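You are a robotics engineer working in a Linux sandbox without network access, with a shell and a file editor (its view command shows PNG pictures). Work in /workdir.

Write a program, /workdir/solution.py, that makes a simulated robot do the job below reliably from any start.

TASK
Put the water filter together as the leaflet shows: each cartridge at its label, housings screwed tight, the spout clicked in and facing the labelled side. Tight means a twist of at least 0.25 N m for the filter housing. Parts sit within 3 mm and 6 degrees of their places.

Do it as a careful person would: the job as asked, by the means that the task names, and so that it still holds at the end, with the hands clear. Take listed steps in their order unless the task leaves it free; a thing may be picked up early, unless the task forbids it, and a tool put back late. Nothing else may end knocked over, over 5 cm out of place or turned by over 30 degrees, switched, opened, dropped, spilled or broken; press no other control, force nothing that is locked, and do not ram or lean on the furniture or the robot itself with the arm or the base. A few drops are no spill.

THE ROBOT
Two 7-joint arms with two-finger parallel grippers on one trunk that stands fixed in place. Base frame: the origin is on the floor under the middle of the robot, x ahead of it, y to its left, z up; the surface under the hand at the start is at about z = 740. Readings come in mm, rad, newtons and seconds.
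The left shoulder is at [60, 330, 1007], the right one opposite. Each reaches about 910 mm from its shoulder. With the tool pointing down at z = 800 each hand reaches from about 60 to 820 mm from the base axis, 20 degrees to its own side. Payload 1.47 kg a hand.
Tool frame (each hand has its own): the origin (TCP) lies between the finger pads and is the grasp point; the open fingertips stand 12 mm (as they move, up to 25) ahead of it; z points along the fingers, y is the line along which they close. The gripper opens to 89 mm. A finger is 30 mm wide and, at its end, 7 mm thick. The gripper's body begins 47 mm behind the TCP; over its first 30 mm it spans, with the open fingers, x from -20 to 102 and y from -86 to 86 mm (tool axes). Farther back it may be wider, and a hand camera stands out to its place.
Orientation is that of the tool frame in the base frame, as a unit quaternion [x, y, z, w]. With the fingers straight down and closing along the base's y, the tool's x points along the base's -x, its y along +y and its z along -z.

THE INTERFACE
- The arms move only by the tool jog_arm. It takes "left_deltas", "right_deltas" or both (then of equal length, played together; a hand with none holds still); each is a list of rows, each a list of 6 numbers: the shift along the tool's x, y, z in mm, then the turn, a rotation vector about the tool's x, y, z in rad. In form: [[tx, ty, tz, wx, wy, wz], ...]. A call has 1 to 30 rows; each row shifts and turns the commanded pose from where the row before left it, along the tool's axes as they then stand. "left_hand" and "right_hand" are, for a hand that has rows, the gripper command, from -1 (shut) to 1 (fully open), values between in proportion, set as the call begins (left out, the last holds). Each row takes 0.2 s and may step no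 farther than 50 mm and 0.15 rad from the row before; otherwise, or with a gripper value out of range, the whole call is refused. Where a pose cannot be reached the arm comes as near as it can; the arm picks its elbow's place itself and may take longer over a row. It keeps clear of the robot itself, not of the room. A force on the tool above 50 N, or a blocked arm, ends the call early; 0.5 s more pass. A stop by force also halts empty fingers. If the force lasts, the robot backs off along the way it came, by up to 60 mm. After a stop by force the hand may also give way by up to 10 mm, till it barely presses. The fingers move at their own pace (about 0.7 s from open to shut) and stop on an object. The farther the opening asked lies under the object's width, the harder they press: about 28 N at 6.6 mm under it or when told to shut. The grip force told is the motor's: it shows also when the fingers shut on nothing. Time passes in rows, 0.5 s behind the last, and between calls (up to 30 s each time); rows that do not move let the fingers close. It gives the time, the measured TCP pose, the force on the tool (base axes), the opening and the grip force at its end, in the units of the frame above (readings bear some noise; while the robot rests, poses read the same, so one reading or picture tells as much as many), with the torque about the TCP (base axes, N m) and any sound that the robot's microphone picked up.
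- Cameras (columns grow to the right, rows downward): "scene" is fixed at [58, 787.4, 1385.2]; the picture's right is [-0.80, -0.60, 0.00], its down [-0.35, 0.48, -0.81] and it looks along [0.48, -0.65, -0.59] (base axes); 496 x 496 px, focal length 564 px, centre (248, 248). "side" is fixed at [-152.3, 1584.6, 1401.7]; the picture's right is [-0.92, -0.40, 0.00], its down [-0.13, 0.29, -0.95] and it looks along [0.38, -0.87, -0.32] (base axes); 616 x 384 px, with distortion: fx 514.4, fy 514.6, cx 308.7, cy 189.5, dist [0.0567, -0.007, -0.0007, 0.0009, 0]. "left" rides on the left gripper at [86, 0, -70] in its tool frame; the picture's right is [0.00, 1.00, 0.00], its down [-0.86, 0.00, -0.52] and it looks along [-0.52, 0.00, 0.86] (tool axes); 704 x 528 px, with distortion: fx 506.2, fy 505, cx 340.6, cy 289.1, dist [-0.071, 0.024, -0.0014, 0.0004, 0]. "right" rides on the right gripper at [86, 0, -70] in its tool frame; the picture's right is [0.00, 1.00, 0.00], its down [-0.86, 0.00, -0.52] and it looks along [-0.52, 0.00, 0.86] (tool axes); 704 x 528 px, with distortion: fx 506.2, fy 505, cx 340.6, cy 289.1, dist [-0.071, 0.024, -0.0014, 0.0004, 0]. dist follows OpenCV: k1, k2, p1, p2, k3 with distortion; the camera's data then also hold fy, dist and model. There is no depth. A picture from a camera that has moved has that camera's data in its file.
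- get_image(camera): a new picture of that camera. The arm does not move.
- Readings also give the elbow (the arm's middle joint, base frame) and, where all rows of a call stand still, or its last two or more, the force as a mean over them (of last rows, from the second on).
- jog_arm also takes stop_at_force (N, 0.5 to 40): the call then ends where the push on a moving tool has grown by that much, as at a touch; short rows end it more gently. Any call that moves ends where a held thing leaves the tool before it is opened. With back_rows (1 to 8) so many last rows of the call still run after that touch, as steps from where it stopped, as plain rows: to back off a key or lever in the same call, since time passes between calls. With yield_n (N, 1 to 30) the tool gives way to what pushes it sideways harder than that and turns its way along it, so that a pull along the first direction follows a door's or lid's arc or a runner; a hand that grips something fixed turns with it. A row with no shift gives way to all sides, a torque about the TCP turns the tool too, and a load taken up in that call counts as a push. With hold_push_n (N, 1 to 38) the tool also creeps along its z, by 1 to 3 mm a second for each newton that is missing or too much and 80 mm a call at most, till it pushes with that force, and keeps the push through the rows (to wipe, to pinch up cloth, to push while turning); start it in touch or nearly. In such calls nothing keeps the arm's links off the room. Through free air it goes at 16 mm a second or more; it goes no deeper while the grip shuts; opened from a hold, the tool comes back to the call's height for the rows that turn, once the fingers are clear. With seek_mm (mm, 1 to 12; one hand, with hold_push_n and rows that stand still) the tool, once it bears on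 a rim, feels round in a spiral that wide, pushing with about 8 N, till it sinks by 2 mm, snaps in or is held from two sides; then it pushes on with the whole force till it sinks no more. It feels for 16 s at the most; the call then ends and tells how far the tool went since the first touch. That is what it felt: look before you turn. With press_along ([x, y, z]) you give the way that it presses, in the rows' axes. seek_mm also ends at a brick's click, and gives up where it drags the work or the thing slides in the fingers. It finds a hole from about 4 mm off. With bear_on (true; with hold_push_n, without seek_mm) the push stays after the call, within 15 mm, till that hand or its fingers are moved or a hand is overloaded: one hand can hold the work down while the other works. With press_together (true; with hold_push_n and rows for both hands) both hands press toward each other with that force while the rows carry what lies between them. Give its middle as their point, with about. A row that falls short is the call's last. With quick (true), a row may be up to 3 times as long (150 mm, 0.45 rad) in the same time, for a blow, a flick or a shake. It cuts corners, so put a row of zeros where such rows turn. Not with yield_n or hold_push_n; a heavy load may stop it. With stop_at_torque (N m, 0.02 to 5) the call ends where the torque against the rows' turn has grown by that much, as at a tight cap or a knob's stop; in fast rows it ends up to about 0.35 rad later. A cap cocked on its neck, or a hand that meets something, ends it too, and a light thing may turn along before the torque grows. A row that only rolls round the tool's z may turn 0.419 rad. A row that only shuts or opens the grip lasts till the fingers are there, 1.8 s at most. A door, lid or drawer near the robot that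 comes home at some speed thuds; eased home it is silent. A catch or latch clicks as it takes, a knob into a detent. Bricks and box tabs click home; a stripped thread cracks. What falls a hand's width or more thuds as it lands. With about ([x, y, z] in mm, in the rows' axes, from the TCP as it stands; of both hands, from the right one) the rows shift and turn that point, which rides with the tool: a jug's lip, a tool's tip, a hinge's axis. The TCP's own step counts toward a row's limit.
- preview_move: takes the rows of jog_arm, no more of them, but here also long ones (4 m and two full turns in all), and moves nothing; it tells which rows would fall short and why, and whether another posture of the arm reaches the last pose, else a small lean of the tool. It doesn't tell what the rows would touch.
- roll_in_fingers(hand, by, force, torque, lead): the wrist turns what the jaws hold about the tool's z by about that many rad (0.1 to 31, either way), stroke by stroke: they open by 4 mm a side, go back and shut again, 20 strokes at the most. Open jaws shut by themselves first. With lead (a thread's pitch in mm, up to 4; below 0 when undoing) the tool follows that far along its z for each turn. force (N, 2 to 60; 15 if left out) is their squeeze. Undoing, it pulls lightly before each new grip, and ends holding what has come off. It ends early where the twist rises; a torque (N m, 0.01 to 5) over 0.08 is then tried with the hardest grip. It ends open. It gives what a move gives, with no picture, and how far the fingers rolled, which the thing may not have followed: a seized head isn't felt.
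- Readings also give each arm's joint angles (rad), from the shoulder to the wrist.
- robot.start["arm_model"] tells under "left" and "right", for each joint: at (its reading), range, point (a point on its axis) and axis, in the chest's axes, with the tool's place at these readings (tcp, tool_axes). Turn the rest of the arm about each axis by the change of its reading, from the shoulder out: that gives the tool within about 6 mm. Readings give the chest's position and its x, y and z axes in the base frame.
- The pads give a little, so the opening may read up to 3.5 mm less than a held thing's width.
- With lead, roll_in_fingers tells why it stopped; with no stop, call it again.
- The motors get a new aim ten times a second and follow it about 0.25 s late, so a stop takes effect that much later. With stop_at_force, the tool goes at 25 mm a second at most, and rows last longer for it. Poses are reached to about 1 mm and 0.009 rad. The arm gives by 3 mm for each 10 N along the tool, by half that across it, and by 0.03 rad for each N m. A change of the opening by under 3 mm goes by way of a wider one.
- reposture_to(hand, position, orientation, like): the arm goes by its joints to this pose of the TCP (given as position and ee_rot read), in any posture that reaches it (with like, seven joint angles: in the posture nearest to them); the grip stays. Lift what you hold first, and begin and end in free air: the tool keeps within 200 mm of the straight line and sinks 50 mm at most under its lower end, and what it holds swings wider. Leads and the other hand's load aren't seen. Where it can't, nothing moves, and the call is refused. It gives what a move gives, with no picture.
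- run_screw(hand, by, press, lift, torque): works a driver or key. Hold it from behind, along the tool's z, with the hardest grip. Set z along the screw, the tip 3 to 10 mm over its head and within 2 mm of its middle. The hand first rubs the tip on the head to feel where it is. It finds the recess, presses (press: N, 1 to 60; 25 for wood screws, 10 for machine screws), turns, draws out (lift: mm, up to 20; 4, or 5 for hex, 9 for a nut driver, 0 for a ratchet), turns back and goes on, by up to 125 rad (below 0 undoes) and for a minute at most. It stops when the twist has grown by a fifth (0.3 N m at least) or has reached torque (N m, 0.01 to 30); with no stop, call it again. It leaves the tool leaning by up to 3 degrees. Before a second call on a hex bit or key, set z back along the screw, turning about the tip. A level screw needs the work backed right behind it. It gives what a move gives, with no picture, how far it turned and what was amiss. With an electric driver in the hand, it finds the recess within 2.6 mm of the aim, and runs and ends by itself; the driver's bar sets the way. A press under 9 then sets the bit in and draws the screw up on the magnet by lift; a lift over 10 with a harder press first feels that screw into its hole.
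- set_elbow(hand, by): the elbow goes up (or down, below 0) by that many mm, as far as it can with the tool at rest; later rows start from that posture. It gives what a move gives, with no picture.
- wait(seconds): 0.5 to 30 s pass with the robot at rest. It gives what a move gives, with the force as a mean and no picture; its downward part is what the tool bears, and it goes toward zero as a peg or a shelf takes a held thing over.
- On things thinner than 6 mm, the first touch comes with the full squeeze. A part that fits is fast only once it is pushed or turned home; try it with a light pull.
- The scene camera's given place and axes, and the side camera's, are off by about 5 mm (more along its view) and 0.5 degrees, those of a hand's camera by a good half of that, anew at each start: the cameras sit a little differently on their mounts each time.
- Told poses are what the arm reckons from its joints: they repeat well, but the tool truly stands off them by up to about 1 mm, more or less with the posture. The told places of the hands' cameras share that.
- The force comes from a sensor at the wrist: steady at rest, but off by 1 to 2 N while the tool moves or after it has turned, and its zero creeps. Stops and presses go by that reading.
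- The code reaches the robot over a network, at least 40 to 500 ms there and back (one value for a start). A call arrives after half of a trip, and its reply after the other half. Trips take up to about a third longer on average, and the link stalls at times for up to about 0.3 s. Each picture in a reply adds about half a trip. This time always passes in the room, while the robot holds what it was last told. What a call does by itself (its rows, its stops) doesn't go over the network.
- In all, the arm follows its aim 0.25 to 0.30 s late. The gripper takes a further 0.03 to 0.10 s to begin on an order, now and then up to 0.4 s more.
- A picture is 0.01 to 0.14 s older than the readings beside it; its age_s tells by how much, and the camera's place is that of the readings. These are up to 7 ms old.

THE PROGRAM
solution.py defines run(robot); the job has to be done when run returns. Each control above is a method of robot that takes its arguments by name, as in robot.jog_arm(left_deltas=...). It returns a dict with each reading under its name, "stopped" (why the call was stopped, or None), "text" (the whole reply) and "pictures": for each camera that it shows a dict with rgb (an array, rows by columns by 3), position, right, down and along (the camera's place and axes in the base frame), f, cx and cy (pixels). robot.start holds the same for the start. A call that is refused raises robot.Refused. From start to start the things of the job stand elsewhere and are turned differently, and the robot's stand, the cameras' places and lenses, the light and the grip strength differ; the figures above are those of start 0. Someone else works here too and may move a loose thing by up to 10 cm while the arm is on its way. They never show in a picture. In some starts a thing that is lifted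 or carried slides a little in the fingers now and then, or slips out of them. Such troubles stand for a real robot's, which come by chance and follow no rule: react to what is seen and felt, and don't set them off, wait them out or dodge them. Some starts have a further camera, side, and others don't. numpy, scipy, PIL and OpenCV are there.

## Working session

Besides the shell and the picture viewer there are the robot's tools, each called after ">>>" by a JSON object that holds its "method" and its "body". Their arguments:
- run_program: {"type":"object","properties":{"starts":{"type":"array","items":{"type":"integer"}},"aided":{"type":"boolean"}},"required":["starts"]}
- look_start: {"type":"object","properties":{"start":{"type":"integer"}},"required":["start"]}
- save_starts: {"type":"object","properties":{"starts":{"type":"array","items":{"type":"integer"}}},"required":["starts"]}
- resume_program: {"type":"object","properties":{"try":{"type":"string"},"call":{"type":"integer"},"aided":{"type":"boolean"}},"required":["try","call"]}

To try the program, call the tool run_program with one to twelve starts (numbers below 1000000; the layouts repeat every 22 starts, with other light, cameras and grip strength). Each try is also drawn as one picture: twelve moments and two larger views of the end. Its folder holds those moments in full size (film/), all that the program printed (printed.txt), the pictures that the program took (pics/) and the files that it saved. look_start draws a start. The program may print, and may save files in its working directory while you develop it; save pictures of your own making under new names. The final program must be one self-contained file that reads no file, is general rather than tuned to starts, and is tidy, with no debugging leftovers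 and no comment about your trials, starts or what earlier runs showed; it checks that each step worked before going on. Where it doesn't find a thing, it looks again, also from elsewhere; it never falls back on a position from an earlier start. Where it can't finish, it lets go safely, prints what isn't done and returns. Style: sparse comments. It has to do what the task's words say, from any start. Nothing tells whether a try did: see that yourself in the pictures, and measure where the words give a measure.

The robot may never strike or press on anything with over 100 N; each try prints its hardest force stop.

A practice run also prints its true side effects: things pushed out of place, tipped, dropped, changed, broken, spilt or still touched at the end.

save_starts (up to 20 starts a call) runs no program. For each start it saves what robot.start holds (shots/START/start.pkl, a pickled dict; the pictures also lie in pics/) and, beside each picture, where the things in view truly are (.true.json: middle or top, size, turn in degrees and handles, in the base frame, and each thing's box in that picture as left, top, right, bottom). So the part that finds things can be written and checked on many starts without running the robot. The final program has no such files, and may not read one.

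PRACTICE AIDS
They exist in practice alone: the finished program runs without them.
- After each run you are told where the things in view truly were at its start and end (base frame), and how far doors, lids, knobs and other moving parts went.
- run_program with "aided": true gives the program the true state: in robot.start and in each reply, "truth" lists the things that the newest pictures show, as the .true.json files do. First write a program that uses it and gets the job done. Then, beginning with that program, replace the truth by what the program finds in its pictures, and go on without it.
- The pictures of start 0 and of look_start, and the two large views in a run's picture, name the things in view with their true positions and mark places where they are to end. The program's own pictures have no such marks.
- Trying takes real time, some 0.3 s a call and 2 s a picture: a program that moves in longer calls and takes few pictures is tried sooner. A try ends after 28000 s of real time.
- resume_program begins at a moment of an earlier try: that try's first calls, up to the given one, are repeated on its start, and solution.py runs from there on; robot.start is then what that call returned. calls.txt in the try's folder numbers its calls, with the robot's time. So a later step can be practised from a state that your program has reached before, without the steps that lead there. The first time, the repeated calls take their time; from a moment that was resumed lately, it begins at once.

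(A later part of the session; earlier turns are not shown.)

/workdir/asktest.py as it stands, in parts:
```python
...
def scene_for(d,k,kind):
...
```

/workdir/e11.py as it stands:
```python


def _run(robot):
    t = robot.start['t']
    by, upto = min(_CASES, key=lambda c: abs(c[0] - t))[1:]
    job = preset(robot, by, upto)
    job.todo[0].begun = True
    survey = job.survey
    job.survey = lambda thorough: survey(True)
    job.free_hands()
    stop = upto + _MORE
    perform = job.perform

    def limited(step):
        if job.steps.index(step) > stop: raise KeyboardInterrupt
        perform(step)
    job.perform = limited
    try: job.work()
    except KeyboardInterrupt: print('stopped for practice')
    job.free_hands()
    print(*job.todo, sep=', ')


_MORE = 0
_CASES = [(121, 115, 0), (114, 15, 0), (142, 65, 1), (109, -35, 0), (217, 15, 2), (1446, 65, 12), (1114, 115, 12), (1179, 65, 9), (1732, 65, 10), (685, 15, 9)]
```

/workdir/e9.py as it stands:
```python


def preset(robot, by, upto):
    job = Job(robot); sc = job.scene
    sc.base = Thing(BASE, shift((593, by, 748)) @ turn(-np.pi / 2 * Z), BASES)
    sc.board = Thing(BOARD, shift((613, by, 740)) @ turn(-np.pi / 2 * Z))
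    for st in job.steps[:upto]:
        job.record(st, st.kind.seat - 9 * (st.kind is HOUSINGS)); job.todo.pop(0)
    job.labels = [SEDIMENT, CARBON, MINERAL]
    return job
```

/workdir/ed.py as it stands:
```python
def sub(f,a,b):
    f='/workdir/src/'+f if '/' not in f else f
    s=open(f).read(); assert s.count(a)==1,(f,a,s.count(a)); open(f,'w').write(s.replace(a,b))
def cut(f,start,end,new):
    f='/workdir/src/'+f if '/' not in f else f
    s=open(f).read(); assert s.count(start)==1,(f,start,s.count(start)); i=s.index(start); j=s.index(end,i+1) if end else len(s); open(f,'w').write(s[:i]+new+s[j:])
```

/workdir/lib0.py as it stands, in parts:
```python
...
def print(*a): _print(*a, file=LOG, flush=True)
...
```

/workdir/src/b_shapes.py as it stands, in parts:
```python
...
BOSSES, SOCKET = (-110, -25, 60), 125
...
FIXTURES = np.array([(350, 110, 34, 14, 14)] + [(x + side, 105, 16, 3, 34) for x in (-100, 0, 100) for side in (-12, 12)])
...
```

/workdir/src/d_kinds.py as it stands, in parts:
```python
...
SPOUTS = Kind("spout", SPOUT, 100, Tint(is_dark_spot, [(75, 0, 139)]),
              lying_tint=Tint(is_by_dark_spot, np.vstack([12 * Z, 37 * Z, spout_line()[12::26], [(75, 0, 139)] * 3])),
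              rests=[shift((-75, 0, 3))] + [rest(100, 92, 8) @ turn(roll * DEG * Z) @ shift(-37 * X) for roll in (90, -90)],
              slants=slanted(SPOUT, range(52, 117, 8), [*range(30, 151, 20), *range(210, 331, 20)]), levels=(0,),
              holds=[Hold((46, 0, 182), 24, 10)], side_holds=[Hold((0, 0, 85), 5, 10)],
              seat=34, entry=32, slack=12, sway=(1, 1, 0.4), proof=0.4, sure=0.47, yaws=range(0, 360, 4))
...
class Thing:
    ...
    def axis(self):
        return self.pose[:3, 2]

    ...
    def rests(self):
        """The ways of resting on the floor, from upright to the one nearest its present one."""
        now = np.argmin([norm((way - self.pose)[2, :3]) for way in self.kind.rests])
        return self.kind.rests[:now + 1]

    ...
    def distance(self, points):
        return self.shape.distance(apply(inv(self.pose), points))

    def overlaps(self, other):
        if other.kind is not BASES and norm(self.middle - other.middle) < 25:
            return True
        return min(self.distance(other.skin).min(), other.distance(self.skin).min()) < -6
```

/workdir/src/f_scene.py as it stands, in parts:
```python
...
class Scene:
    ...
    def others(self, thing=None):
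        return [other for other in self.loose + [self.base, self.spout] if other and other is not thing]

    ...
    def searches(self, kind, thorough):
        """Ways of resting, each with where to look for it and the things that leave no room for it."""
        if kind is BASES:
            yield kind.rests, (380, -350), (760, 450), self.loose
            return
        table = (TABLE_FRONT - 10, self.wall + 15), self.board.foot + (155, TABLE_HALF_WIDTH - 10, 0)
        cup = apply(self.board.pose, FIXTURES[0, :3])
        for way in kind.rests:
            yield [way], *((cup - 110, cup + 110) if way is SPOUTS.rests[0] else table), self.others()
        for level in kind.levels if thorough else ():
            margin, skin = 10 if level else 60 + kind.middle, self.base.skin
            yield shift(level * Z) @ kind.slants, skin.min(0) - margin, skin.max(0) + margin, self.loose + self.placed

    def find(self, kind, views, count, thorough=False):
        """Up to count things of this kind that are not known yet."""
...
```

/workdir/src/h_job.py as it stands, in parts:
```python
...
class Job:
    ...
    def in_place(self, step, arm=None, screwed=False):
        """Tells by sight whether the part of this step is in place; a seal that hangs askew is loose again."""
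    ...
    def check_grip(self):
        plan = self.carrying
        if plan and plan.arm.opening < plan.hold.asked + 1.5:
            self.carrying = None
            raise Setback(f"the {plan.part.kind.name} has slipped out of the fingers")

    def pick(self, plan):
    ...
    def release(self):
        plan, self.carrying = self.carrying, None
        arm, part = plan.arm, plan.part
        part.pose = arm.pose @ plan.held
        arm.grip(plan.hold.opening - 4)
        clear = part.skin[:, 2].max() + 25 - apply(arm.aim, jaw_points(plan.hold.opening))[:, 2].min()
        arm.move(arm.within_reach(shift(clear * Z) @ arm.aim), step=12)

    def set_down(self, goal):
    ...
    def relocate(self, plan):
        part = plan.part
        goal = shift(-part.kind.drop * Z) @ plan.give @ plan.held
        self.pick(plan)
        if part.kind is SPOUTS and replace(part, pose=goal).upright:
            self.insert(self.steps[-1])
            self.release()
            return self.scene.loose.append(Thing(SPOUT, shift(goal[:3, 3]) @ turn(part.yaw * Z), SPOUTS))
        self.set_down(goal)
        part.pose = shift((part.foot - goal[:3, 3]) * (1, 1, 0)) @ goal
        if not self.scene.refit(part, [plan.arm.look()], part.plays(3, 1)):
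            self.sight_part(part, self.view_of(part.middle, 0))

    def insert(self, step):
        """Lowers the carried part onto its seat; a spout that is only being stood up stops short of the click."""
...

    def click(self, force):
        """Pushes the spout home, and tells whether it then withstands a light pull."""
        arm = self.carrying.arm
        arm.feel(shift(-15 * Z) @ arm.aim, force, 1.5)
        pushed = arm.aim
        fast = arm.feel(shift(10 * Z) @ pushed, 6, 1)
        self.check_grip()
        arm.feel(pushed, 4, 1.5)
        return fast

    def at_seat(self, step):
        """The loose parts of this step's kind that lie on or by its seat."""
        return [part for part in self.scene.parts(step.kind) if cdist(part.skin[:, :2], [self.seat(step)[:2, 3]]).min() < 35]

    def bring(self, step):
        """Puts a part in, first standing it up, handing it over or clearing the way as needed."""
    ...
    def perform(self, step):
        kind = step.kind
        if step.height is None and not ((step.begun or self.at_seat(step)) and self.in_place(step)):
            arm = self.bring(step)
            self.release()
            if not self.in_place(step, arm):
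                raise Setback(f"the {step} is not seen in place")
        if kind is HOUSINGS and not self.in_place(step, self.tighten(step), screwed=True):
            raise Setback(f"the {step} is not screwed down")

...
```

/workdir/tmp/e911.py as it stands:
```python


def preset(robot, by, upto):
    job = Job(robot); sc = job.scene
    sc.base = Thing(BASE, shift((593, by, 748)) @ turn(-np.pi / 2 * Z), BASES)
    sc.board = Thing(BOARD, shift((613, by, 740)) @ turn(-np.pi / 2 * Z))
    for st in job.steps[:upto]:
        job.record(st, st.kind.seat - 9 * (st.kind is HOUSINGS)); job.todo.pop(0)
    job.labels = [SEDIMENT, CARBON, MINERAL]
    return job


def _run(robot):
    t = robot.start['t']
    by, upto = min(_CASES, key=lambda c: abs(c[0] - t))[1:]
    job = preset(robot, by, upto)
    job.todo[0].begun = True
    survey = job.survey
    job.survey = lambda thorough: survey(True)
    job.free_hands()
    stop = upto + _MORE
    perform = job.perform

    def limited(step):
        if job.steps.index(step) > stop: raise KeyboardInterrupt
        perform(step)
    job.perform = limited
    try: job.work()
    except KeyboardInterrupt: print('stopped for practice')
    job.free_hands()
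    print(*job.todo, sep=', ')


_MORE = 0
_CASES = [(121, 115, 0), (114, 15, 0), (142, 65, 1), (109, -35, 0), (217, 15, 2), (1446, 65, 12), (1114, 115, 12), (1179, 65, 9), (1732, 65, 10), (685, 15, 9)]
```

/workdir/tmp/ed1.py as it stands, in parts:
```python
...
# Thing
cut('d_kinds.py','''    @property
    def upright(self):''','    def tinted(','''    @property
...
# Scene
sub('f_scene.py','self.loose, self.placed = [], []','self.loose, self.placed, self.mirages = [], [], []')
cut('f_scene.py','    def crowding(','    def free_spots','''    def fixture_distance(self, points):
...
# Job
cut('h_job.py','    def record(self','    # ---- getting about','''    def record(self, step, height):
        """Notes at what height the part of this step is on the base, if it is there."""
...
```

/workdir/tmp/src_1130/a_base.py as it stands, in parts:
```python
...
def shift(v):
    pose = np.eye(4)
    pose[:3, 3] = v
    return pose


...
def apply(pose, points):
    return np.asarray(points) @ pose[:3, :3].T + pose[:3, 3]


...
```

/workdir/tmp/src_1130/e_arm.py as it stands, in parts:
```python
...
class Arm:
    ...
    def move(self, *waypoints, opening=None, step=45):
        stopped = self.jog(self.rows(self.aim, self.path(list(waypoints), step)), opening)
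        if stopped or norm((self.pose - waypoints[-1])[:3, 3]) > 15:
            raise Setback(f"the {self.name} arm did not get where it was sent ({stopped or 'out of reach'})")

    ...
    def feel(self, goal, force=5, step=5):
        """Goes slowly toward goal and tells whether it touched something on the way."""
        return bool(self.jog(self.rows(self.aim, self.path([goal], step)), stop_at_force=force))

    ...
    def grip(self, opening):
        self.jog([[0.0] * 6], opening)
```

```bash
cd /workdir; ./lg 024_start64 0 9999 200 | grep -v "near"
```

```text
0 free_hands 
1 l [341.0,451.4,1091.0] op 85.7 F [3.1,0.3,-0.1] M [-5 43 -13.] 
3 r [582.6,-50.3,1104.3] op 11.9 F [0.2,0.0,-0.5] M [3 1 1.] 
4 survey 
26 fit#0 survey base ok 48/48 mv [-0.7 0.1 -1.1] yaw -89.9 err [-0.7 0.1 -1.1] yaw -90.0
26 find spout 1/1 151s [622.2 -82.1 776.5]~78 err [-0.9 -0.5 1.5] tilt 77 yaw -113.0;
26 cpu survey 168
26 perform spout
26 in_place spout
30 fit#2 base base ok 68/68 mv [-0.1 0.1 0.3] yaw -89.9 err [-1 0.2 -0.8] yaw -90.0
30 fit#3 in_place spou NO 19 mv [-0.3 0.8 -0.8] yaw -179.9 err [-39.1 90.9 119.] tilt 77 yaw -113.0
33 fit#4 base base ok 75/75 mv [2.1 -0.8 -0.2] yaw -89.9 err [1.1 -0.6 -1.] yaw -90.0
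33 fit#5 in_place spou NO 6 mv [0.1 0 -0.1] yaw -179.9 err [-36.6 89.3 119.4] tilt 77 yaw -113.0
35 examine spout
46 fit#6 examine spou ok 56/57 mv [1.8 1 -4.8] tilt 77.6 yaw 128.8 err [0.7 0.1 -1.8] tilt 77 yaw -113.0
46 fit#7 examine spou ok 56/58 mv [0.1 -0 -0.1] tilt 77.6 yaw 128.8 err [0.8 -0 -1.9] tilt 77 yaw -113.0
48 pick spout right cost 3.6 take [627.7 -86.1 787.1] 129/-26 give [599.9 -25.2 878.4] 111/52
51 fit#8 part spou ok 56/55 mv [0.1 -1 -0.] tilt 77.6 yaw 128.5 err [1.2 -0.5 -1.9] tilt 77 yaw -113.0
54 fit#9 part spou ok 47/50 mv [-0.2 -0.1 -0.] tilt 77.6 yaw 128.7 err [0.8 -0.9 -1.9] tilt 77 yaw -113.0
57 r [627.4,-86.8,786.1] op 9.9 F [-0.7,-0.1,0.3] M [6 -5 5.] 
57 insert spout
60 fit#10 load spou 52/51 mv [0.1 0.6 0.6] tilt 0.3 err [-0.7 2.5 -0.7] yaw -91.0
60 fit#11 base base ok 36/67 mv [-1.4 3.8 2.1] yaw -90.9 err [1.9 3.2 1.1] yaw -90.0
63 fit#12 load spou 54/61 mv [0.1 -0.5 0.4] tilt 0.3 err [-0.5 1.4 -0.6] yaw -91.0
63 fit#13 base base ok 53/59 mv [1.5 -3.5 0.8] yaw -90.4 err [2.3 -0.3 1.9] yaw -90.0
65 r [599.7,-24.1,901.2] op 9.9 F [-0.2,0.3,0.4] M [-5 -3 0.] STOP8 
66 fit#14 load spou 56/61 mv [0.1 -0.6 0.] tilt 0.5 err [-0.5 1.3 0.] yaw -91.0
66 fit#15 base base ok 58/58 mv [0.3 -0.6 -0.1] yaw -90.4 err [2.6 -0.9 1.8] yaw -90.0
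68 fit#16 load spou 54/58 mv [0.1 -0.3 0.5] tilt 0.6 err [0.2 2 0.3] yaw -91.0
68 fit#17 base base ok 56/56 mv [-0.1 0.2 0.1] yaw -90.4 err [2.5 -0.7 1.9] yaw -90.0
70 r [600.1,-24.9,901.1] op 9.9 F [0.2,0.4,0.6] M [-5 -3 3.] STOP9 
71 fit#18 load spou 59/58 mv [0.1 -0.5 0.1] tilt 0.2 err [0 1.4 0.1] tilt 1 yaw -91.0
71 fit#19 base base ok 58/58 mv [0.1 -0 0.1] yaw -90.4 err [2.5 -0.8 2.] yaw -90.0
73 fit#20 load spou 62/61 mv [0.2 -0.4 -0.] tilt 0.4 err [-0.5 1.4 0.2] tilt 1 yaw -91.0
73 fit#21 base base ok 56/56 mv [-0 0 0.] yaw -90.3 err [2.5 -0.8 2.] yaw -90.0
76 r [600.6,-23.8,899.5] op 9.9 F [-1.0,0.2,0.0] M [0 3 -1.] STOP9 
77 fit#22 load spou 58/56 mv [0 -0.1 0.] tilt 0.3 err [-0.3 1.1 0.9] tilt 1 yaw -91.0
77 fit#23 base base ok 61/61 mv [0.1 -0.2 0.1] yaw -90.3 err [2.6 -1 2.1] yaw -90.0
79 fit#24 load spou 59/59 mv [0.2 -0.3 0.1] tilt 0.3 err [0.2 1.6 0.2] tilt 1 yaw -91.0
79 fit#25 base base ok 58/58 mv [-0 0.2 0.] yaw -90.4 err [2.6 -0.8 2.1] yaw -90.0
81 r [599.2,-22.5,897.3] op 9.9 F [-0.4,-0.1,-0.5] M [-2 -2 -2.] STOP9 
82 fit#26 load spou 59/59 mv [-0 -0.2 0.] tilt 0.1 err [0.6 1 0.9] tilt 1 yaw -91.0
82 fit#27 base base ok 57/57 mv [0 -0.3 0.1] yaw -90.4 err [2.6 -1.1 2.2] yaw -90.0
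84 fit#28 load spou 56/57 mv [0.1 -0.1 0.] tilt 0.2 err [0.3 1.3 -0.1] tilt 1 yaw -91.0
84 fit#29 base base ok 58/58 mv [-0.1 0.1 -0.1] yaw -90.3 err [2.5 -0.9 2.1] yaw -90.0
86 r [598.6,-23.8,887.1] op 9.9 F [0.4,1.0,-0.5] M [-4 -2 5.] stopped in row 12 (right hand): the force on the tool change 
87 fit#30 load spou 50/50 mv [-0 0.2 0.] tilt 0.5 err [-0.2 0.9 0.7] tilt 2 yaw -91.0
87 fit#31 base base ok 62/63 mv [0 -0.5 0.1] yaw -90.3 err [2.4 -1.4 2.2] yaw -90.0
87 release 
88 r [598.8,-25.1,887.3] op 24.1 F [0.1,0.4,0.4] M [-9 -1 3.] 
89 examine spout
99 fit#32 examine spou NO 34/38 mv [2.3 -1 3.4] tilt 2.3 yaw -182.1 err [-5.7 -23.4 0.6] tilt 2 yaw -130.0
99 fit#33 examine spou NO 32/33 mv [2.3 -1.1 0.2] tilt 2.2 yaw -180.9 err [-5.6 -24.2 -2.6] tilt 2 yaw -130.0
99 SETBACK a spout is no longer where it was seen ['examine:1534','lose:1037']
99 cpu perform 33
99 free_hands 
100 l [594.3,90.5,1054.6] op 88.4 F [1.9,-0.9,0.2] M [14 28 -7.] 
102 r [339.0,-287.7,1090.0] op 88.7 F [0.0,0.6,0.3] M [-16 -7 1.] 
103 survey 
126 fit#34 survey base ok 47/48 mv [-2 1.3 0.] yaw -89.7 no truth
126 find spout 0/1 96s
138 reposture_to l [449.8,215.0,1091.6] op 88.4 F [0.4,0.3,1.2] M [-3 7 -1.] 
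139 reposture_to l [449.7,215.1,1091.7] op 88.4 F [0.4,0.3,1.1] M [-3 8 -1.] 
150 fit#36 survey base ok 48/49 mv [1.7 -0.4 -1.4] yaw -90.1 err [2.1 -0.4 -1.4] yaw -90.0
150 find spout 0/1 201s
150 cpu survey 347
150 perform spout
150 in_place spout
151 reposture_to r [448.9,15.7,1089.6] op 88.7 F [0.6,0.4,0.4] M [-8 4 5.] 
155 fit#38 base base ok 70/69 mv [-2.3 0.2 0.3] yaw -89.9 err [-0.8 -0.3 -1.1] yaw -90.0
155 fit#39 in_place spou NO 36 mv [0.1 0.4 -0.2] yaw -179.9 err [-6.4 -25 -1.7] tilt 2 yaw -130.0
158 fit#40 base base ok 78/78 mv [1.6 -0.4 -0.1] yaw -89.9 err [0.9 -0.6 -1.1] yaw -90.0
158 fit#41 in_place spou NO 34 mv [-0.7 0.6 1.2] yaw -179.9 err [-5.6 -25.1 -0.5] tilt 2 yaw -130.0
158 SETBACK no spout is in sight ['perform:1694','bring:1671']
158 free_hands 
159 l [625.4,-10.0,1008.2] op 88.4 F [0.1,-0.3,0.8] M [7 1 0.] 
161 r [340.5,-289.7,1089.6] op 88.7 F [-0.4,0.4,-0.2] M [-13 -11 -1.] 
162 survey 
184 fit#42 survey base ok 49/49 mv [-0.5 0.6 0.1] yaw -89.7 err [0.4 -0 0.1] yaw -90.0
184 find spout 0/1 98s
185 reposture_to r [400.1,-134.3,1089.1] op 88.7 F [0.0,0.0,0.0] M [-4 -6 2.] 
207 fit#44 survey base ok 50/49 mv [0.2 -0.3 -0.3] yaw -89.6 err [0.6 -0.3 -0.3] yaw -90.0
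207 find spout 0/1 174s
207 cpu survey 326
207 perform spout
207 in_place spout
211 fit#46 base base ok 69/70 mv [-2 0.1 -0.] yaw -89.7 err [-1.2 -0.2 -0.3] yaw -90.0
211 fit#47 in_place spou ok 40 mv [-0.1 0.7 -0.2] yaw -179.7 err [-6.5 -24.6 -1.] tilt 2 yaw -130.0
211 free_hands 
212 l [540.7,-10.3,1001.8] op 88.4 F [5.0,1.0,1.1] M [-17 74 -9.] 
214 r [340.3,-289.7,1089.1] op 88.7 F [-0.1,-0.1,0.1] M [-4 -6 -3.] 
```

```bash
cd /workdir && ./lg 021_start2 0 9999 170 | grep -v "near" | tail -45; grep -h "snap" runs/02[234]*/log.txt | sed -E 's/ +/ /g' | cut -c1-220 | head; ./lg 025_start66 0 9999 170 | grep -v near
```

```text
43 r [737.9,-227.5,774.6] op 10.0 F [0.0,0.5,-0.2] M [-5 -1 -1.] 
43 set_down 
46 fit#6 load spou 73/72 mv [-0.5 -0.7 1.3] tilt 92.5 err [0.3 0.1 -1.4] tilt 93 yaw -147.0
49 fit#7 load spou 70/68 mv [-0 -0 0.] tilt 91.9 err [0.2 -0.2 -1.1] tilt 92 yaw -153.0
51 r [599.0,-272.0,774.7] op 10.0 F [0.4,0.6,-0.1] M [3 1 0.] stopped in row 15 (right hand): the force on the tool change 
51 release 
52 r [599.0,-272.1,774.7] op 23.6 F [-0.1,-0.1,-0.1] M [1 0 0.] 
54 fit#8 relocate spou ok 65/61 mv [0.7 -0.2 -0.2] tilt 92.1 yaw -120.2 err [-0.8 0.8 -0.4] tilt 92 yaw -112.0
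55 pick spout right cost 2.5 take [592 -285.6 777.2] 240/-44 give [598.5 -129 879.7] 105/48
58 fit#9 part spou ok 61/61 mv [0.5 0.5 -0.2] tilt 92.1 yaw -120.4 err [-0.6 1.3 -0.5] tilt 92 yaw -112.0
61 fit#10 part spou ok 63/64 mv [0.1 -0.1 -0.3] tilt 92.0 yaw -120.3 err [-0.4 1.2 -0.7] tilt 92 yaw -112.0
64 r [591.6,-286.3,776.1] op 10.0 F [0.1,0.2,-0.1] M [-3 3 0.] 
64 insert spout
67 fit#11 load spou 59/57 mv [0.5 0.6 -0.2] tilt 0.8 err [-0.5 1.6 -0.7] yaw -75.0
67 fit#12 base base ok 77/77 mv [0.1 2 0.9] yaw -89.8 err [-0.5 3.7 0.6] yaw -90.0
70 fit#13 load spou 59/61 mv [-0.2 -0.1 0.5] tilt 0.1 err [-0.8 1.5 -0.4] tilt 1 yaw -75.0
70 fit#14 base base ok 66/66 mv [-0 -2.1 0.2] yaw -89.7 err [-0.6 1.6 0.7] yaw -90.0
74 fit#15 load spou 52/52 mv [0.4 0.1 0.3] tilt 0.2 err [-0.1 2 0.9] yaw -75.0
74 fit#16 base base ok 64/66 mv [0.2 -0.2 0.2] yaw -89.7 err [-0.4 1.4 0.9] yaw -90.0
74 release 
75 r [598.4,-129.2,886.3] op 24.0 F [-0.1,-0.2,-0.2] M [4 -1 -1.] 
76 examine spout
86 fit#17 examine spou ok 45/50 mv [0.8 0.1 2.5] tilt 2.2 yaw -164.1 err [1.3 -8.3 0.3] tilt 2 yaw -89.0
86 fit#18 examine spou ok 50/50 mv [0.2 0.1 -0.] tilt 2.3 yaw -168.8 err [0.6 -5.4 0.1] tilt 2 yaw -89.0
86 pick spout right cost 0.1 take [541.5 -117.5 965.] 191/0 give [547.2 -108.8 965.8] 180/2
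91 fit#19 part spou ok 50/49 mv [2 0.8 -0.] tilt 2.3 yaw -169.2 err [2.5 -4.3 0.] tilt 2 yaw -89.0
94 fit#20 part spou ok 47/47 mv [-0.1 -0.2 -0.1] tilt 2.3 yaw -170.2 err [2.4 -3.9 -0.] tilt 2 yaw -89.0
97 r [543.2,-116.0,964.4] op 9.2 F [0.1,-0.4,0.7] M [1 2 -1.] 
97 insert spout
100 fit#21 load spou 46/76 mv [-3.9 -0.1 0.3] tilt 0.2 err [0.3 1.3 -0.1] yaw -90.0
100 fit#22 base base ok 69/70 mv [-0.3 0.1 -0.1] yaw -89.7 err [-0.8 1.6 0.8] yaw -90.0
104 fit#23 load spou 69/71 mv [0.1 -0.7 -0.1] tilt 0.6 err [0.3 0.9 -0.2] tilt 1 yaw -90.0
104 fit#24 base base ok 62/67 mv [0.1 -0.3 -0.3] yaw -89.6 err [-0.8 1.3 0.5] yaw -90.0
106 r [549.1,-109.1,964.7] op 9.2 F [0.5,-1.9,-1.5] M [0 3 1.] stopped in row 17 (right hand): the force on the tool change heard: snap 
107 r [549.1,-109.0,964.7] op 9.2 F [0.0,-1.4,0.1] M [-2 3 -2.] STOP6 
108 r [549.1,-109.1,964.7] op 9.2 F [0.3,-0.7,-1.0] M [-5 3 -3.] STOP6 
109 release 
110 r [548.8,-108.2,964.8] op 23.6 F [-0.1,-0.1,-0.1] M [1 -1 0.] 
111 in_place spout
112 fit#25 base base ok 74/74 mv [-0 0.1 -0.2] yaw -89.6 err [-1 1.4 0.4] yaw -90.0
112 fit#26 in_place spou ok 52 mv [-0.2 0.5 -0.4] yaw -179.6 err [-0.2 1.6 -0.6] yaw -90.0
112 cpu perform 30
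112 free_hands 
113 l [340.2,450.1,1091.5] op 88.3 F [-0.8,0.8,-0.9] M [-16 -9 6.] 
115 r [548.8,-108.6,1033.9] op 35.5 F [-0.1,0.0,-0.1] M [-1 -1 0.] 
[369 958s] . jog_arm r [545.4, -59.4, 964.6] op 9.2 F [-3.7, -1.0, -0.3] M [ -4. -17. -1.] stopped in row 18 (right hand): the force on the tool change heard: snap 
[366 982s] . jog_arm r [546.1, -59.5, 964.5] op 9.2 F [-3.1, -0.8, -0.8] M [ 3. -27. -3.] stopped in row 16 (right hand): the force on the tool change heard: snap 
[396 1004s] . jog_arm r [543.1, -8.5, 965.1] op 9.2 F [-3.7, -1.0, -0.5] M [ 0. -18. -4.] stopped in row 15 (right hand): the force on the tool change heard: snap 
[364 994s] . jog_arm r [545.0, 39.2, 966.4] op 9.2 F [-2.0, -2.2, -0.4] M [ 2. -7. -2.] stopped in row 15 (right hand): the force on the tool change heard: snap 
[495 1214s] . jog_arm r [544.7, -9.6, 963.2] op 9.1 F [-3.9, 1.3, -1.7] M [ -3. -19. 5.] stopped in row 16 (right hand): the force on the tool change heard: snap 
[347 1060s] . jog_arm r [543.7, -59.7, 963.9] op 9.2 F [-3.0, 0.2, -1.3] M [ -1. -10. -1.] stopped in row 16 (right hand): the force on the tool change heard: snap 
[359 986s] . jog_arm r [543.6, -159.1, 965.1] op 9.1 F [-3.3, -0.3, -1.1] M [ -4. -17. 0.] stopped in row 16 (right hand): the force on the tool change heard: snap 
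0 free_hands 
1 l [604.1,224.2,904.5] op 66.5 F [-0.1,0.5,-0.2] M [-7 -1 -1.] 
3 r [340.3,-290.8,1089.4] op 88.8 F [-0.1,0.2,-0.1] M [-2 0 1.] 
4 survey 
16 reposture_to l [399.2,365.1,1089.6] op 88.8 F [-0.9,1.2,-0.1] M [-19 -13 2.] 
27 fit#0 survey base ok 54/54 mv [-0.9 0.6 -1.6] yaw -89.9 no truth
27 find bung 3/3 3s [670.3 411.2 761.3] err [-1.7 -0.8 -0.7] tilt 0; [733.2 325.7 761.3] err [-1.8 -0.3 -0.7] tilt 0; [438.2 505.3 753.9] err [-1.8 -1.7 -0.1] tilt 0;
27 find housing 3/3 22s [556.3 -216.8 818.] err [-0.7 -1.8 -0.] tilt 0; [381.6 -72.1 771.3]~90 err [-0.4 -2.1 1.3] tilt 90 yaw 90.0; [616.4 -105.4 818.4] err [0.4 -2.4 0.
27 find mineral cartridge 1/1 1s [536.5 332.4 800.1] err [-1.5 -0.6 0.1] tilt 0;
27 find carbon cartridge 1/1 10s [377.3 419.8 759.5]~90 err [-1.7 -2.2 -0.5] tilt 90 yaw 89.0;
27 find seal 3/3 18s [606.1 228.1 793.3]~25 err [-0.9 0.1 -1.7] tilt 25 yaw -113.0; [719.3 12 758.3] err [1.3 -3 0.3] tilt 0; [719 111.9 758.5] err [1 -3.1 0.5] tilt 0;
27 find sediment cartridge 1/1 3s [580 412.4 799.5] err [-1 -0.6 -0.5] tilt 0;
27 find spout 1/1 7s [721.3 -234.4 851.5]~2 err [-0.8 -1.4 -1.5] tilt 2 yaw -160.0;
27 cpu survey 82
27 perform seal at place 1
27 in_place seal at place 1
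31 fit#2 base base ok 68/68 mv [1.6 -0.5 0.5] yaw -89.9 err [0.8 0.1 -1.2] yaw -90.0
31 fit#3 in_place seal NO 40 mv [0.8 0.6 2.6] err [-12.8 -2.3 -11.5] tilt 25 yaw -113.0
31 fit#4 in_place seal NO 35 mv [-0.3 -0.4 -0.5] tilt 14.1 yaw 84.5 err [-13.8 -2.9 -4.8] tilt 25 yaw -113.0
31 fit#5 in_place seal NO 54 mv [-0.3 -1.8 -1.] tilt 13.5 yaw 142.9 err [-14.2 -4.4 -5.2] tilt 25 yaw -113.0
31 fit#6 in_place seal NO 55 mv [-0.1 -0.5 -0.5] tilt 12.1 yaw 179.8 err [-14 -3.4 -4.7] tilt 25 yaw -113.0
31 fit#7 in_place seal NO 44 mv [0.2 0.2 -0.] tilt 14.4 yaw -138.9 err [-13.7 -3 -4.2] tilt 25 yaw -113.0
31 fit#8 in_place seal NO 50 mv [-1.3 1 -0.9] tilt 15.1 yaw -96.1 err [-14.8 -2.4 -5.1] tilt 25 yaw -113.0
31 fit#9 in_place seal NO 52 mv [1.1 0.7 1.2] tilt 20.6 yaw -40.7 err [-11.8 -2.7 -3.1] tilt 25 yaw -113.0
31 fit#10 in_place seal NO 41 mv [-0.2 -0.5 -0.3] tilt 14.3 yaw -0.3 err [-13.2 -3.4 -4.5] tilt 25 yaw -113.0
31 fit#11 in_place seal NO 46 mv [0.3 -0.5 0.1] tilt 12.5 yaw 59.8 err [-12.9 -3 -4.1] tilt 25 yaw -113.0
34 fit#12 base base ok 77/78 mv [-0.2 -1.1 0.3] yaw -90.0 err [0.3 -1 -0.8] yaw -90.0
34 fit#13 in_place seal NO 62 mv [-0 0.8 0.2] err [-13.8 -3.2 -13.6] tilt 25 yaw -113.0
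34 fit#14 in_place seal NO 53 mv [0.1 3 0.3] tilt 12.3 yaw 81.1 err [-13.6 -0.5 -3.6] tilt 25 yaw -113.0
34 fit#15 in_place seal NO 47 mv [0 0.1 0.1] tilt 16.9 yaw 136.0 err [-14.1 -3.4 -3.8] tilt 25 yaw -113.0
34 fit#16 in_place seal NO 53 mv [0.4 1.9 -0.3] tilt 13.4 yaw -177.5 err [-13.8 -2.1 -4.2] tilt 25 yaw -113.0
34 fit#17 in_place seal NO 48 mv [0.9 0.6 -1.1] tilt 16.6 yaw -141.1 err [-13.3 -3.7 -5.] tilt 25 yaw -113.0
34 fit#18 in_place seal NO 54 mv [0.2 1 -0.2] tilt 16.2 yaw -82.6 err [-13.5 -3.6 -4.1] tilt 25 yaw -113.0
34 fit#19 in_place seal NO 47 mv [0.3 1.4 -0.4] tilt 15.3 yaw -45.5 err [-13.1 -2.9 -4.3] tilt 25 yaw -113.0
34 fit#20 in_place seal NO 54 mv [0.2 0.1 -0.5] tilt 11.7 yaw 7.2 err [-13.1 -3.9 -4.4] tilt 25 yaw -113.0
34 fit#21 in_place seal NO 50 mv [1.2 1.7 -0.9] tilt 15.5 yaw 40.1 err [-12.1 -1.9 -4.8] tilt 25 yaw -113.0
34 examine seal
44 fit#22 examine seal ok 84/85 mv [1.3 -0.4 0.2] tilt 25.5 yaw 14.0 err [0.3 -0.2 -1.5] tilt 25 yaw -113.0
44 fit#23 examine seal ok 85/85 mv [0 -0 -0.] tilt 25.5 yaw 14.1 err [0.3 -0.3 -1.5] tilt 25 yaw -113.0
44 pick seal left cost 4.2 take [609.6 228.3 810.] 194/8 give [591.1 219.5 806.1] 245/-17
47 fit#24 part seal ok 90/93 mv [0 0.1 0.4] tilt 26.3 yaw 13.9 err [0.4 -0.2 -1.2] tilt 25 yaw -113.0
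50 fit#25 part seal ok 95/95 mv [0.1 0.2 0.] tilt 26.3 yaw 14.0 err [0.5 0 -1.2] tilt 25 yaw -113.0
53 l [609.4,228.9,811.5] op 57.6 F [-0.6,0.0,0.4] M [-1 -8 1.] 
53 insert seal at place 1
55 reposture_to l [609.2,228.7,874.5] op 57.6 F [-0.4,0.2,0.0] M [-3 -6 0.] 
57 fit#26 load seal 95/95 mv [-0.1 -0 0.5] tilt 1.0 err [0.3 -0.1 -0.6] tilt 1
57 fit#27 base base ok 70/72 mv [0.1 0.5 0.1] yaw -89.9 err [0.5 -0.4 -0.7] yaw -90.0
60 fit#28 load seal 96/96 mv [0 0.1 0.2] tilt 0.5 err [-0.2 -0.4 -1.3] 
60 fit#29 base base ok 73/75 mv [-0.4 -0 -0.3] yaw -89.9 err [0 -0.4 -1.1] yaw -90.0
62 release 
63 l [591.6,220.4,806.4] op 72.0 F [0.0,-0.2,-0.3] M [5 1 1.] 
64 in_place seal at place 1
65 fit#30 base base ok 69/68 mv [0.6 0.3 0.5] yaw -89.9 err [0.7 -0.2 -0.6] yaw -90.0
65 fit#31 in_place seal ok 100 mv [0.5 -0.4 -0.1] err [0 -0.6 -1.7] 
65 free_hands 
66 l [592.1,220.7,838.5] op 84.0 F [0.1,0.3,-0.3] M [-3 2 0.] 
68 r [340.1,-289.9,1090.3] op 88.8 F [0.0,0.4,-0.3] M [-6 1 2.] 
```

```bash
cd /workdir && python3 - <<'E'
from ed import *
sub('f_scene.py','''        cup = apply(self.board.pose, FIXTURES[0, :3])
        for way in kind.rests:
            yield [way], *((cup - 110, cup + 110) if way is SPOUTS.rests[0] else table), self.others()
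''','''        cup, socket = apply(self.board.pose, FIXTURES[0, :3]), apply(self.base.pose, SOCKET * X)
        for stand, level in ((cup, 0), (socket, 31)) if kind is SPOUTS else ():
            yield [shift(level * Z) @ kind.rests[0]], stand - 110, stand + 110, self.loose + self.placed
        for way in kind.rests[kind is SPOUTS:]:
            yield [way], *table, self.others()
''')
sub('d_kinds.py','''other.distance(self.skin).min()) < -6''','''other.distance(self.skin).min()) < (-10 if self.kind is SPOUTS else -6)''')
sub('h_job.py','''        arm.grip(plan.hold.opening - 4)
''','''        arm.grip(plan.hold.opening - 4)
        if plan.hold in SPOUTS.side_holds:
            arm.move(arm.aim @ shift(-45 * Z), step=12)
''')
cut('h_job.py','''    def click(self, force):''','''    def at_seat(''','''    def click(self, force):
        """Pushes the spout home, and tells whether it is then fast."""
        arm = self.carrying.arm
        arm.feel(shift(-15 * Z) @ arm.aim, force, 1.5)
        return self.withstands_pull()

    def withstands_pull(self):
        arm = self.carrying.arm
        start = arm.aim
        fast = arm.feel(shift(10 * Z) @ start, 6, 1)
        self.check_grip()
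        arm.feel(start, 4, 1.5)
        return fast

''')
sub('h_job.py','''                self.pick(plan)
                step.begun = True
                self.insert(step)
''','''                in_socket = step.kind is SPOUTS and self.at_seat(step)
                self.pick(plan)
                step.begun = True
                if not (in_socket and self.withstands_pull()):
                    self.insert(step)
''')
sub('h_job.py','''        if step.height is None and not ((step.begun or self.at_seat(step)) and self.in_place(step)):
''','''        may_be_in = kind is not SPOUTS and (step.begun or self.at_seat(step))
        if step.height is None and not (may_be_in and self.in_place(step)):
''')
E
cat askew.py asktest.py
```

```text
from sv import *
CASES=[('023_start66',1,SEALS),('023_start68',1,SEALS),('023_start71',1,SEALS),('023_start73',1,SEALS),('023_start76',1,SEALS),('023_start78',1,SEALS),('023_start78',2,SEALS),
 ('022_start64',2,SPOUTS),('023_start67',5,SPOUTS),('023_start78',8,HOUSINGS),('023_start78',12,HOUSINGS),('023_start79',2,BUNGS),('023_start79',6,HOUSINGS),('022_start70',2,HOUSINGS),('023_start67',3,HOUSINGS)]
def named(T,kind): return [t for t in T if kind.name.split()[0] in t['name'] and (kind is not HOUSINGS or 'seal' not in t['name'])]
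if __name__=='__main__':
    for d,k,kind in CASES:
        S=surveys(d); i,sc,V=S[k]; T=truths([types.SimpleNamespace(picture=v['pic']) for v in V]) if (types:=__import__('types')) else 0
        print(d,k,len(S),len(V),V[0]['pic']['n'],[(t['centre'],t.get('tilt',0),t['yaw']) for t in named(T,kind)])
from askew import *
import sys
from dry import truth_things
def scene_for(d,k,kind):
    i,sc,V=surveys(d)[k]; vs=[mkview(d,v) for v in V]; T=truths(vs); TT=truth_things(T)
    T=[t for t in T if t['name'] in ('housing seal','sediment cartridge','carbon cartridge','mineral cartridge','cartridge bung','filter housing','filter spout')]
    want=[]
    for t,th in zip(T,TT):
        onboss=min(norm((th.middle-apply(sc.base.pose,(x,0,0)))[:2]) for x in BOSSES)<6 and t.get('tilt',0)%180<3
        if onboss: sc.placed.append(th)
        elif th.kind is kind and (t.get('tilt',0) not in (0,90) or t.get('tilt',0)==90 and th.middle[2]>774 or th.middle[2]>790 and kind in (BUNGS,SEALS)): want.append(t)
        else: sc.loose.append(th)
    return sc,vs,want
if __name__=='__main__':
  dev.DBG=len(sys.argv)<4
  for c in map(int,sys.argv[1:]):
    d,k,kind=CASES[c]; sc,vs,want=scene_for(d,k,kind); t0=time.process_time()
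    f=sc.find(kind,vs,len(want),True)
    print(c,[(t['centre'],t.get('tilt')) for t in want],'->',[(apply(p.pose,(36,0,100.5)) if kind is SPOUTS else p.middle,round(np.degrees(np.arccos(p.axis[2])))) for p in f],f'{time.process_time()-t0:.0f}s',flush=True)
```

```bash
cd /workdir && cat > tmp/a.py <<'E'
from asktest import *
for d,k in (('024_start64',1),('024_start64',3),('022_start64',0),('023_start67',0)):
    sc,vs,want=scene_for(d,k,SPOUTS); t0=time.process_time()
    f=sc.find(SPOUTS,vs,1,False)
    print(d,[(t['centre'],t.get('tilt')) for t in want],'->',[(apply(p.pose,(36,0,100.5)),round(np.degrees(np.arccos(p.axis[2])))) for p in f],f'{time.process_time()-t0:.0f}s',flush=True)
E
./py tmp/a.py; sed -n '1p;394,398p;490,497p' runs/024_start64/calls.txt; wc -l runs/024_start64/calls.txt
```

```text
024_start64 [([563.0, 15.0, 883.0], 2)] -> [(array([563.1,  14.4, 882.5]), 1)] 19s
024_start64 [([563.0, 15.0, 883.0], 2)] -> [(array([562.7,  14.4, 882.1]), 1)] 17s
022_start64 [([710.0, -198.0, 852.0], 2)] -> [(array([ 711.2, -201. ,  850. ]), 2)] 14s
023_start67 [([710.0, -248.0, 852.0], 2)] -> [(array([ 709.6, -247.9,  850.3]), 2)] 11s
1 0.3 s get_image
394 1111.2 s jog_arm
395 1113.9 s jog_arm
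396 1115.1 s jog_arm
397 1117.5 s jog_arm
398 1118.8 s jog_arm
490 1366.2 s jog_arm
491 1366.6 s get_image
492 1367.9 s jog_arm
493 1371.4 s jog_arm
494 1371.7 s get_image
495 1374.2 s jog_arm
496 1376.7 s jog_arm
497 1377.7 s jog_arm
610 runs/024_start64/calls.txt
```

```bash
cd /workdir && sed -i 's/_CASES = \[/_CASES = [(1372, 115, 12), /' e11.py && cat > mkr <<'E'
#!/bin/bash
cd /workdir; cat e9.py e11.py > tmp/e911.py; ./mk tmp/e911.py; sed -i "s/failures < 7/failures < ${1:-3}/" solution.py
E
chmod +x mkr; ./mkr 3
```

```text
(no output)
```

>>> {"method": "resume_program", "body": {"try": "024_start64", "call": 494, "aided": true}}

```text
start 64: the program ran to its end; ended at 1745 s after 159 calls; force stops 0; side effects: none; picture: runs/026_start64/film.png
truly, at the start (base frame, mm): housing seal middle [718.0, 215.0, 758.0], turned -90.0 degrees; sediment cartridge middle [364.0, 414.0, 792.0], turned -129.0 degrees; cartridge bung middle [553.0, 527.0, 763.0], turned 155.0 degrees; housing seal middle [718.0, 115.0, 758.0], turned -90.0 degrees; carbon cartridge middle [443.0, 604.0, 792.0], turned 87.0 degrees; cartridge bung middle [571.0, 439.0, 763.0], turned -18.0 degrees; housing seal middle [718.0, 15.0, 758.0], turned -90.0 degrees; mineral cartridge middle [397.0, 322.0, 792.0], turned -73.0 degrees; cartridge bung middle [627.0, 649.0, 755.0], turned 13.0 degrees; filter housing middle [463.0, -82.0, 820.0], turned 156.0 degrees; filter housing middle [621.0, -213.0, 820.0], turned 37.0 degrees; filter housing middle [643.0, -115.0, 820.0], turned -90.0 degrees; filter spout middle [710.0, -198.0, 852.0], turned -160.0 degrees; filter base middle [593.0, 115.0, 783.0], turned -90.0 degrees
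truly, at the end (base frame, mm): housing seal middle [594.0, 225.0, 783.0], turned -61.0 degrees; sediment cartridge middle [594.0, 225.0, 851.0], turned 144.0 degrees; housing seal middle [593.0, 140.0, 783.0], turned 175.0 degrees; carbon cartridge middle [594.0, 140.0, 851.0], turned -18.0 degrees; housing seal middle [593.0, 55.0, 783.0], turned -168.0 degrees; mineral cartridge middle [594.0, 55.0, 851.0], turned -148.0 degrees; filter housing middle [593.0, 140.0, 857.0], turned -138.0 degrees; filter housing middle [593.0, 55.0, 857.0], turned 47.0 degrees; filter housing middle [593.0, 225.0, 857.0], turned -157.0 degrees; filter spout middle [557.0, -10.0, 883.0], turned -90.0 degrees; filter base middle [593.0, 115.0, 783.0], turned -90.0 degrees; prep board middle [613.0, 115.0, 757.0], turned -90.0 degrees; leaflet middle [883.0, 115.0, 873.0], turned -90.0 degrees

t 1744 cpu 106 calls 159 wall 119
```

>>> {"method": "resume_program", "body": {"try": "023_start68", "call": 44, "aided": true}}

```text
start 68: the program ran to its end; ended at 269 s after 58 calls; force stops 0; side effects: none; picture: runs/027_start68/film.png
truly, at the start (base frame, mm): housing seal middle [718.0, 115.0, 758.0], turned -90.0 degrees; sediment cartridge middle [486.0, 403.0, 800.0], turned -4.0 degrees; cartridge bung middle [501.0, 29.0, 763.0], turned 131.0 degrees; housing seal middle [718.0, 15.0, 758.0], turned -90.0 degrees; carbon cartridge middle [591.0, 523.0, 792.0], turned -77.0 degrees; cartridge bung middle [751.0, 255.0, 763.0], turned -27.0 degrees; housing seal middle [718.0, -85.0, 758.0], turned -90.0 degrees; mineral cartridge middle [409.0, 224.0, 792.0], turned 170.0 degrees; cartridge bung middle [551.0, 396.0, 763.0], turned -7.0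 degrees; filter housing middle [477.0, -108.0, 820.0], turned -113.0 degrees; filter housing middle [527.0, -343.0, 820.0], turned -179.0 degrees; filter housing middle [605.0, -228.0, 820.0], turned -153.0 degrees; filter spout middle [710.0, -298.0, 852.0], turned -160.0 degrees; filter base middle [593.0, 15.0, 783.0], turned -90.0 degrees; prep board middle [613.0, 15.0, 757.0], turned -90.0 degrees
truly, at the end (base frame, mm): housing seal middle [700.0, 125.0, 756.0], turned -103.0 degrees; sediment cartridge middle [486.0, 403.0, 800.0], turned -4.0 degrees; cartridge bung middle [501.0, 29.0, 763.0], turned 131.0 degrees; housing seal middle [718.0, 15.0, 758.0], turned -90.0 degrees; carbon cartridge middle [591.0, 523.0, 792.0], turned -77.0 degrees; cartridge bung middle [751.0, 255.0, 763.0], turned -27.0 degrees; housing seal middle [593.0, 125.0, 783.0], turned -20.0 degrees; mineral cartridge middle [409.0, 224.0, 792.0], turned 170.0 degrees; cartridge bung middle [551.0, 396.0, 763.0], turned -7.0 degrees; filter housing middle [477.0, -108.0, 820.0], turned -113.0 degrees; filter housing middle [527.0, -343.0, 820.0], turned -179.0 degrees; filter housing middle [605.0, -228.0, 820.0], turned -153.0 degrees; filter spout middle [710.0, -298.0, 852.0], turned -160.0 degrees; filter base middle [593.0, 15.0, 783.0], turned -90.0 degrees; prep board middle [613.0, 15.0, 757.0], turned -90.0 degrees; leaflet middle [883.0, 15.0, 873.0], turned -90.0 degrees
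stopped for practice
seal at place 2, seal at place 3, sediment cartridge at place 1, carbon cartridge at place 2, mineral cartridge at place 3, bung at place 1, bung at place 2, bung at place 3, housing at place 1, housing at place 2, housing at place 3, spout
t 269 cpu 60 calls 58 wall 163
```

>>> {"method": "resume_program", "body": {"try": "023_start71", "call": 64, "aided": true}}

```text
start 71: the program ran to its end; ended at 303 s after 67 calls; force stops 0; side effects: none; picture: runs/028_start71/film.png
truly, at the start (base frame, mm): housing seal middle [718.0, 165.0, 758.0], turned -90.0 degrees; sediment cartridge middle [357.0, 319.0, 792.0], turned 36.0 degrees; cartridge bung middle [469.0, 219.0, 763.0], turned 146.0 degrees; housing seal middle [718.0, 65.0, 758.0], turned -90.0 degrees; carbon cartridge middle [628.0, 560.0, 792.0], turned -45.0 degrees; cartridge bung middle [751.0, 228.0, 763.0], turned 95.0 degrees; housing seal middle [718.0, -35.0, 758.0], turned -90.0 degrees; mineral cartridge middle [462.0, 297.0, 800.0], turned -143.0 degrees; cartridge bung middle [687.0, 257.0, 763.0], turned -132.0 degrees; filter housing middle [350.0, -61.0, 812.0], turned 116.0 degrees; filter housing middle [563.0, -311.0, 820.0], turned -113.0 degrees; filter housing middle [622.0, -203.0, 820.0], turned -23.0 degrees; filter spout middle [710.0, -248.0, 852.0], turned -160.0 degrees; sugar pot middle [405.0, 817.0, 766.0], turned -125.0 degrees; sugar pot lid middle [505.0, 817.0, 754.0], turned -90.0 degrees; milk pot middle [460.0, 900.0, 779.0], turned -125.0 degrees
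truly, at the end (base frame, mm): housing seal middle [593.0, 176.0, 783.0], turned -118.0 degrees; sediment cartridge middle [357.0, 319.0, 792.0], turned 36.0 degrees; cartridge bung middle [469.0, 219.0, 763.0], turned 146.0 degrees; housing seal middle [593.0, 90.0, 783.0], turned 121.0 degrees; carbon cartridge middle [628.0, 560.0, 792.0], turned -45.0 degrees; cartridge bung middle [751.0, 228.0, 763.0], turned 95.0 degrees; housing seal middle [718.0, -35.0, 758.0], turned -90.0 degrees; mineral cartridge middle [462.0, 297.0, 800.0], turned -143.0 degrees; cartridge bung middle [687.0, 257.0, 763.0], turned -132.0 degrees; filter housing middle [350.0, -61.0, 812.0], turned 116.0 degrees; filter housing middle [563.0, -311.0, 820.0], turned -113.0 degrees; filter housing middle [622.0, -203.0, 820.0], turned -23.0 degrees; filter spout middle [710.0, -248.0, 852.0], turned -160.0 degrees; filter base middle [593.0, 65.0, 783.0], turned -90.0 degrees; prep board middle [613.0, 65.0, 757.0], turned -90.0 degrees; leaflet middle [883.0, 65.0, 873.0], turned -90.0 degrees
stopped for practice
seal at place 3, sediment cartridge at place 1, carbon cartridge at place 2, mineral cartridge at place 3, bung at place 1, bung at place 2, bung at place 3, housing at place 1, housing at place 2, housing at place 3, spout
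t 302 cpu 58 calls 67 wall 108
```

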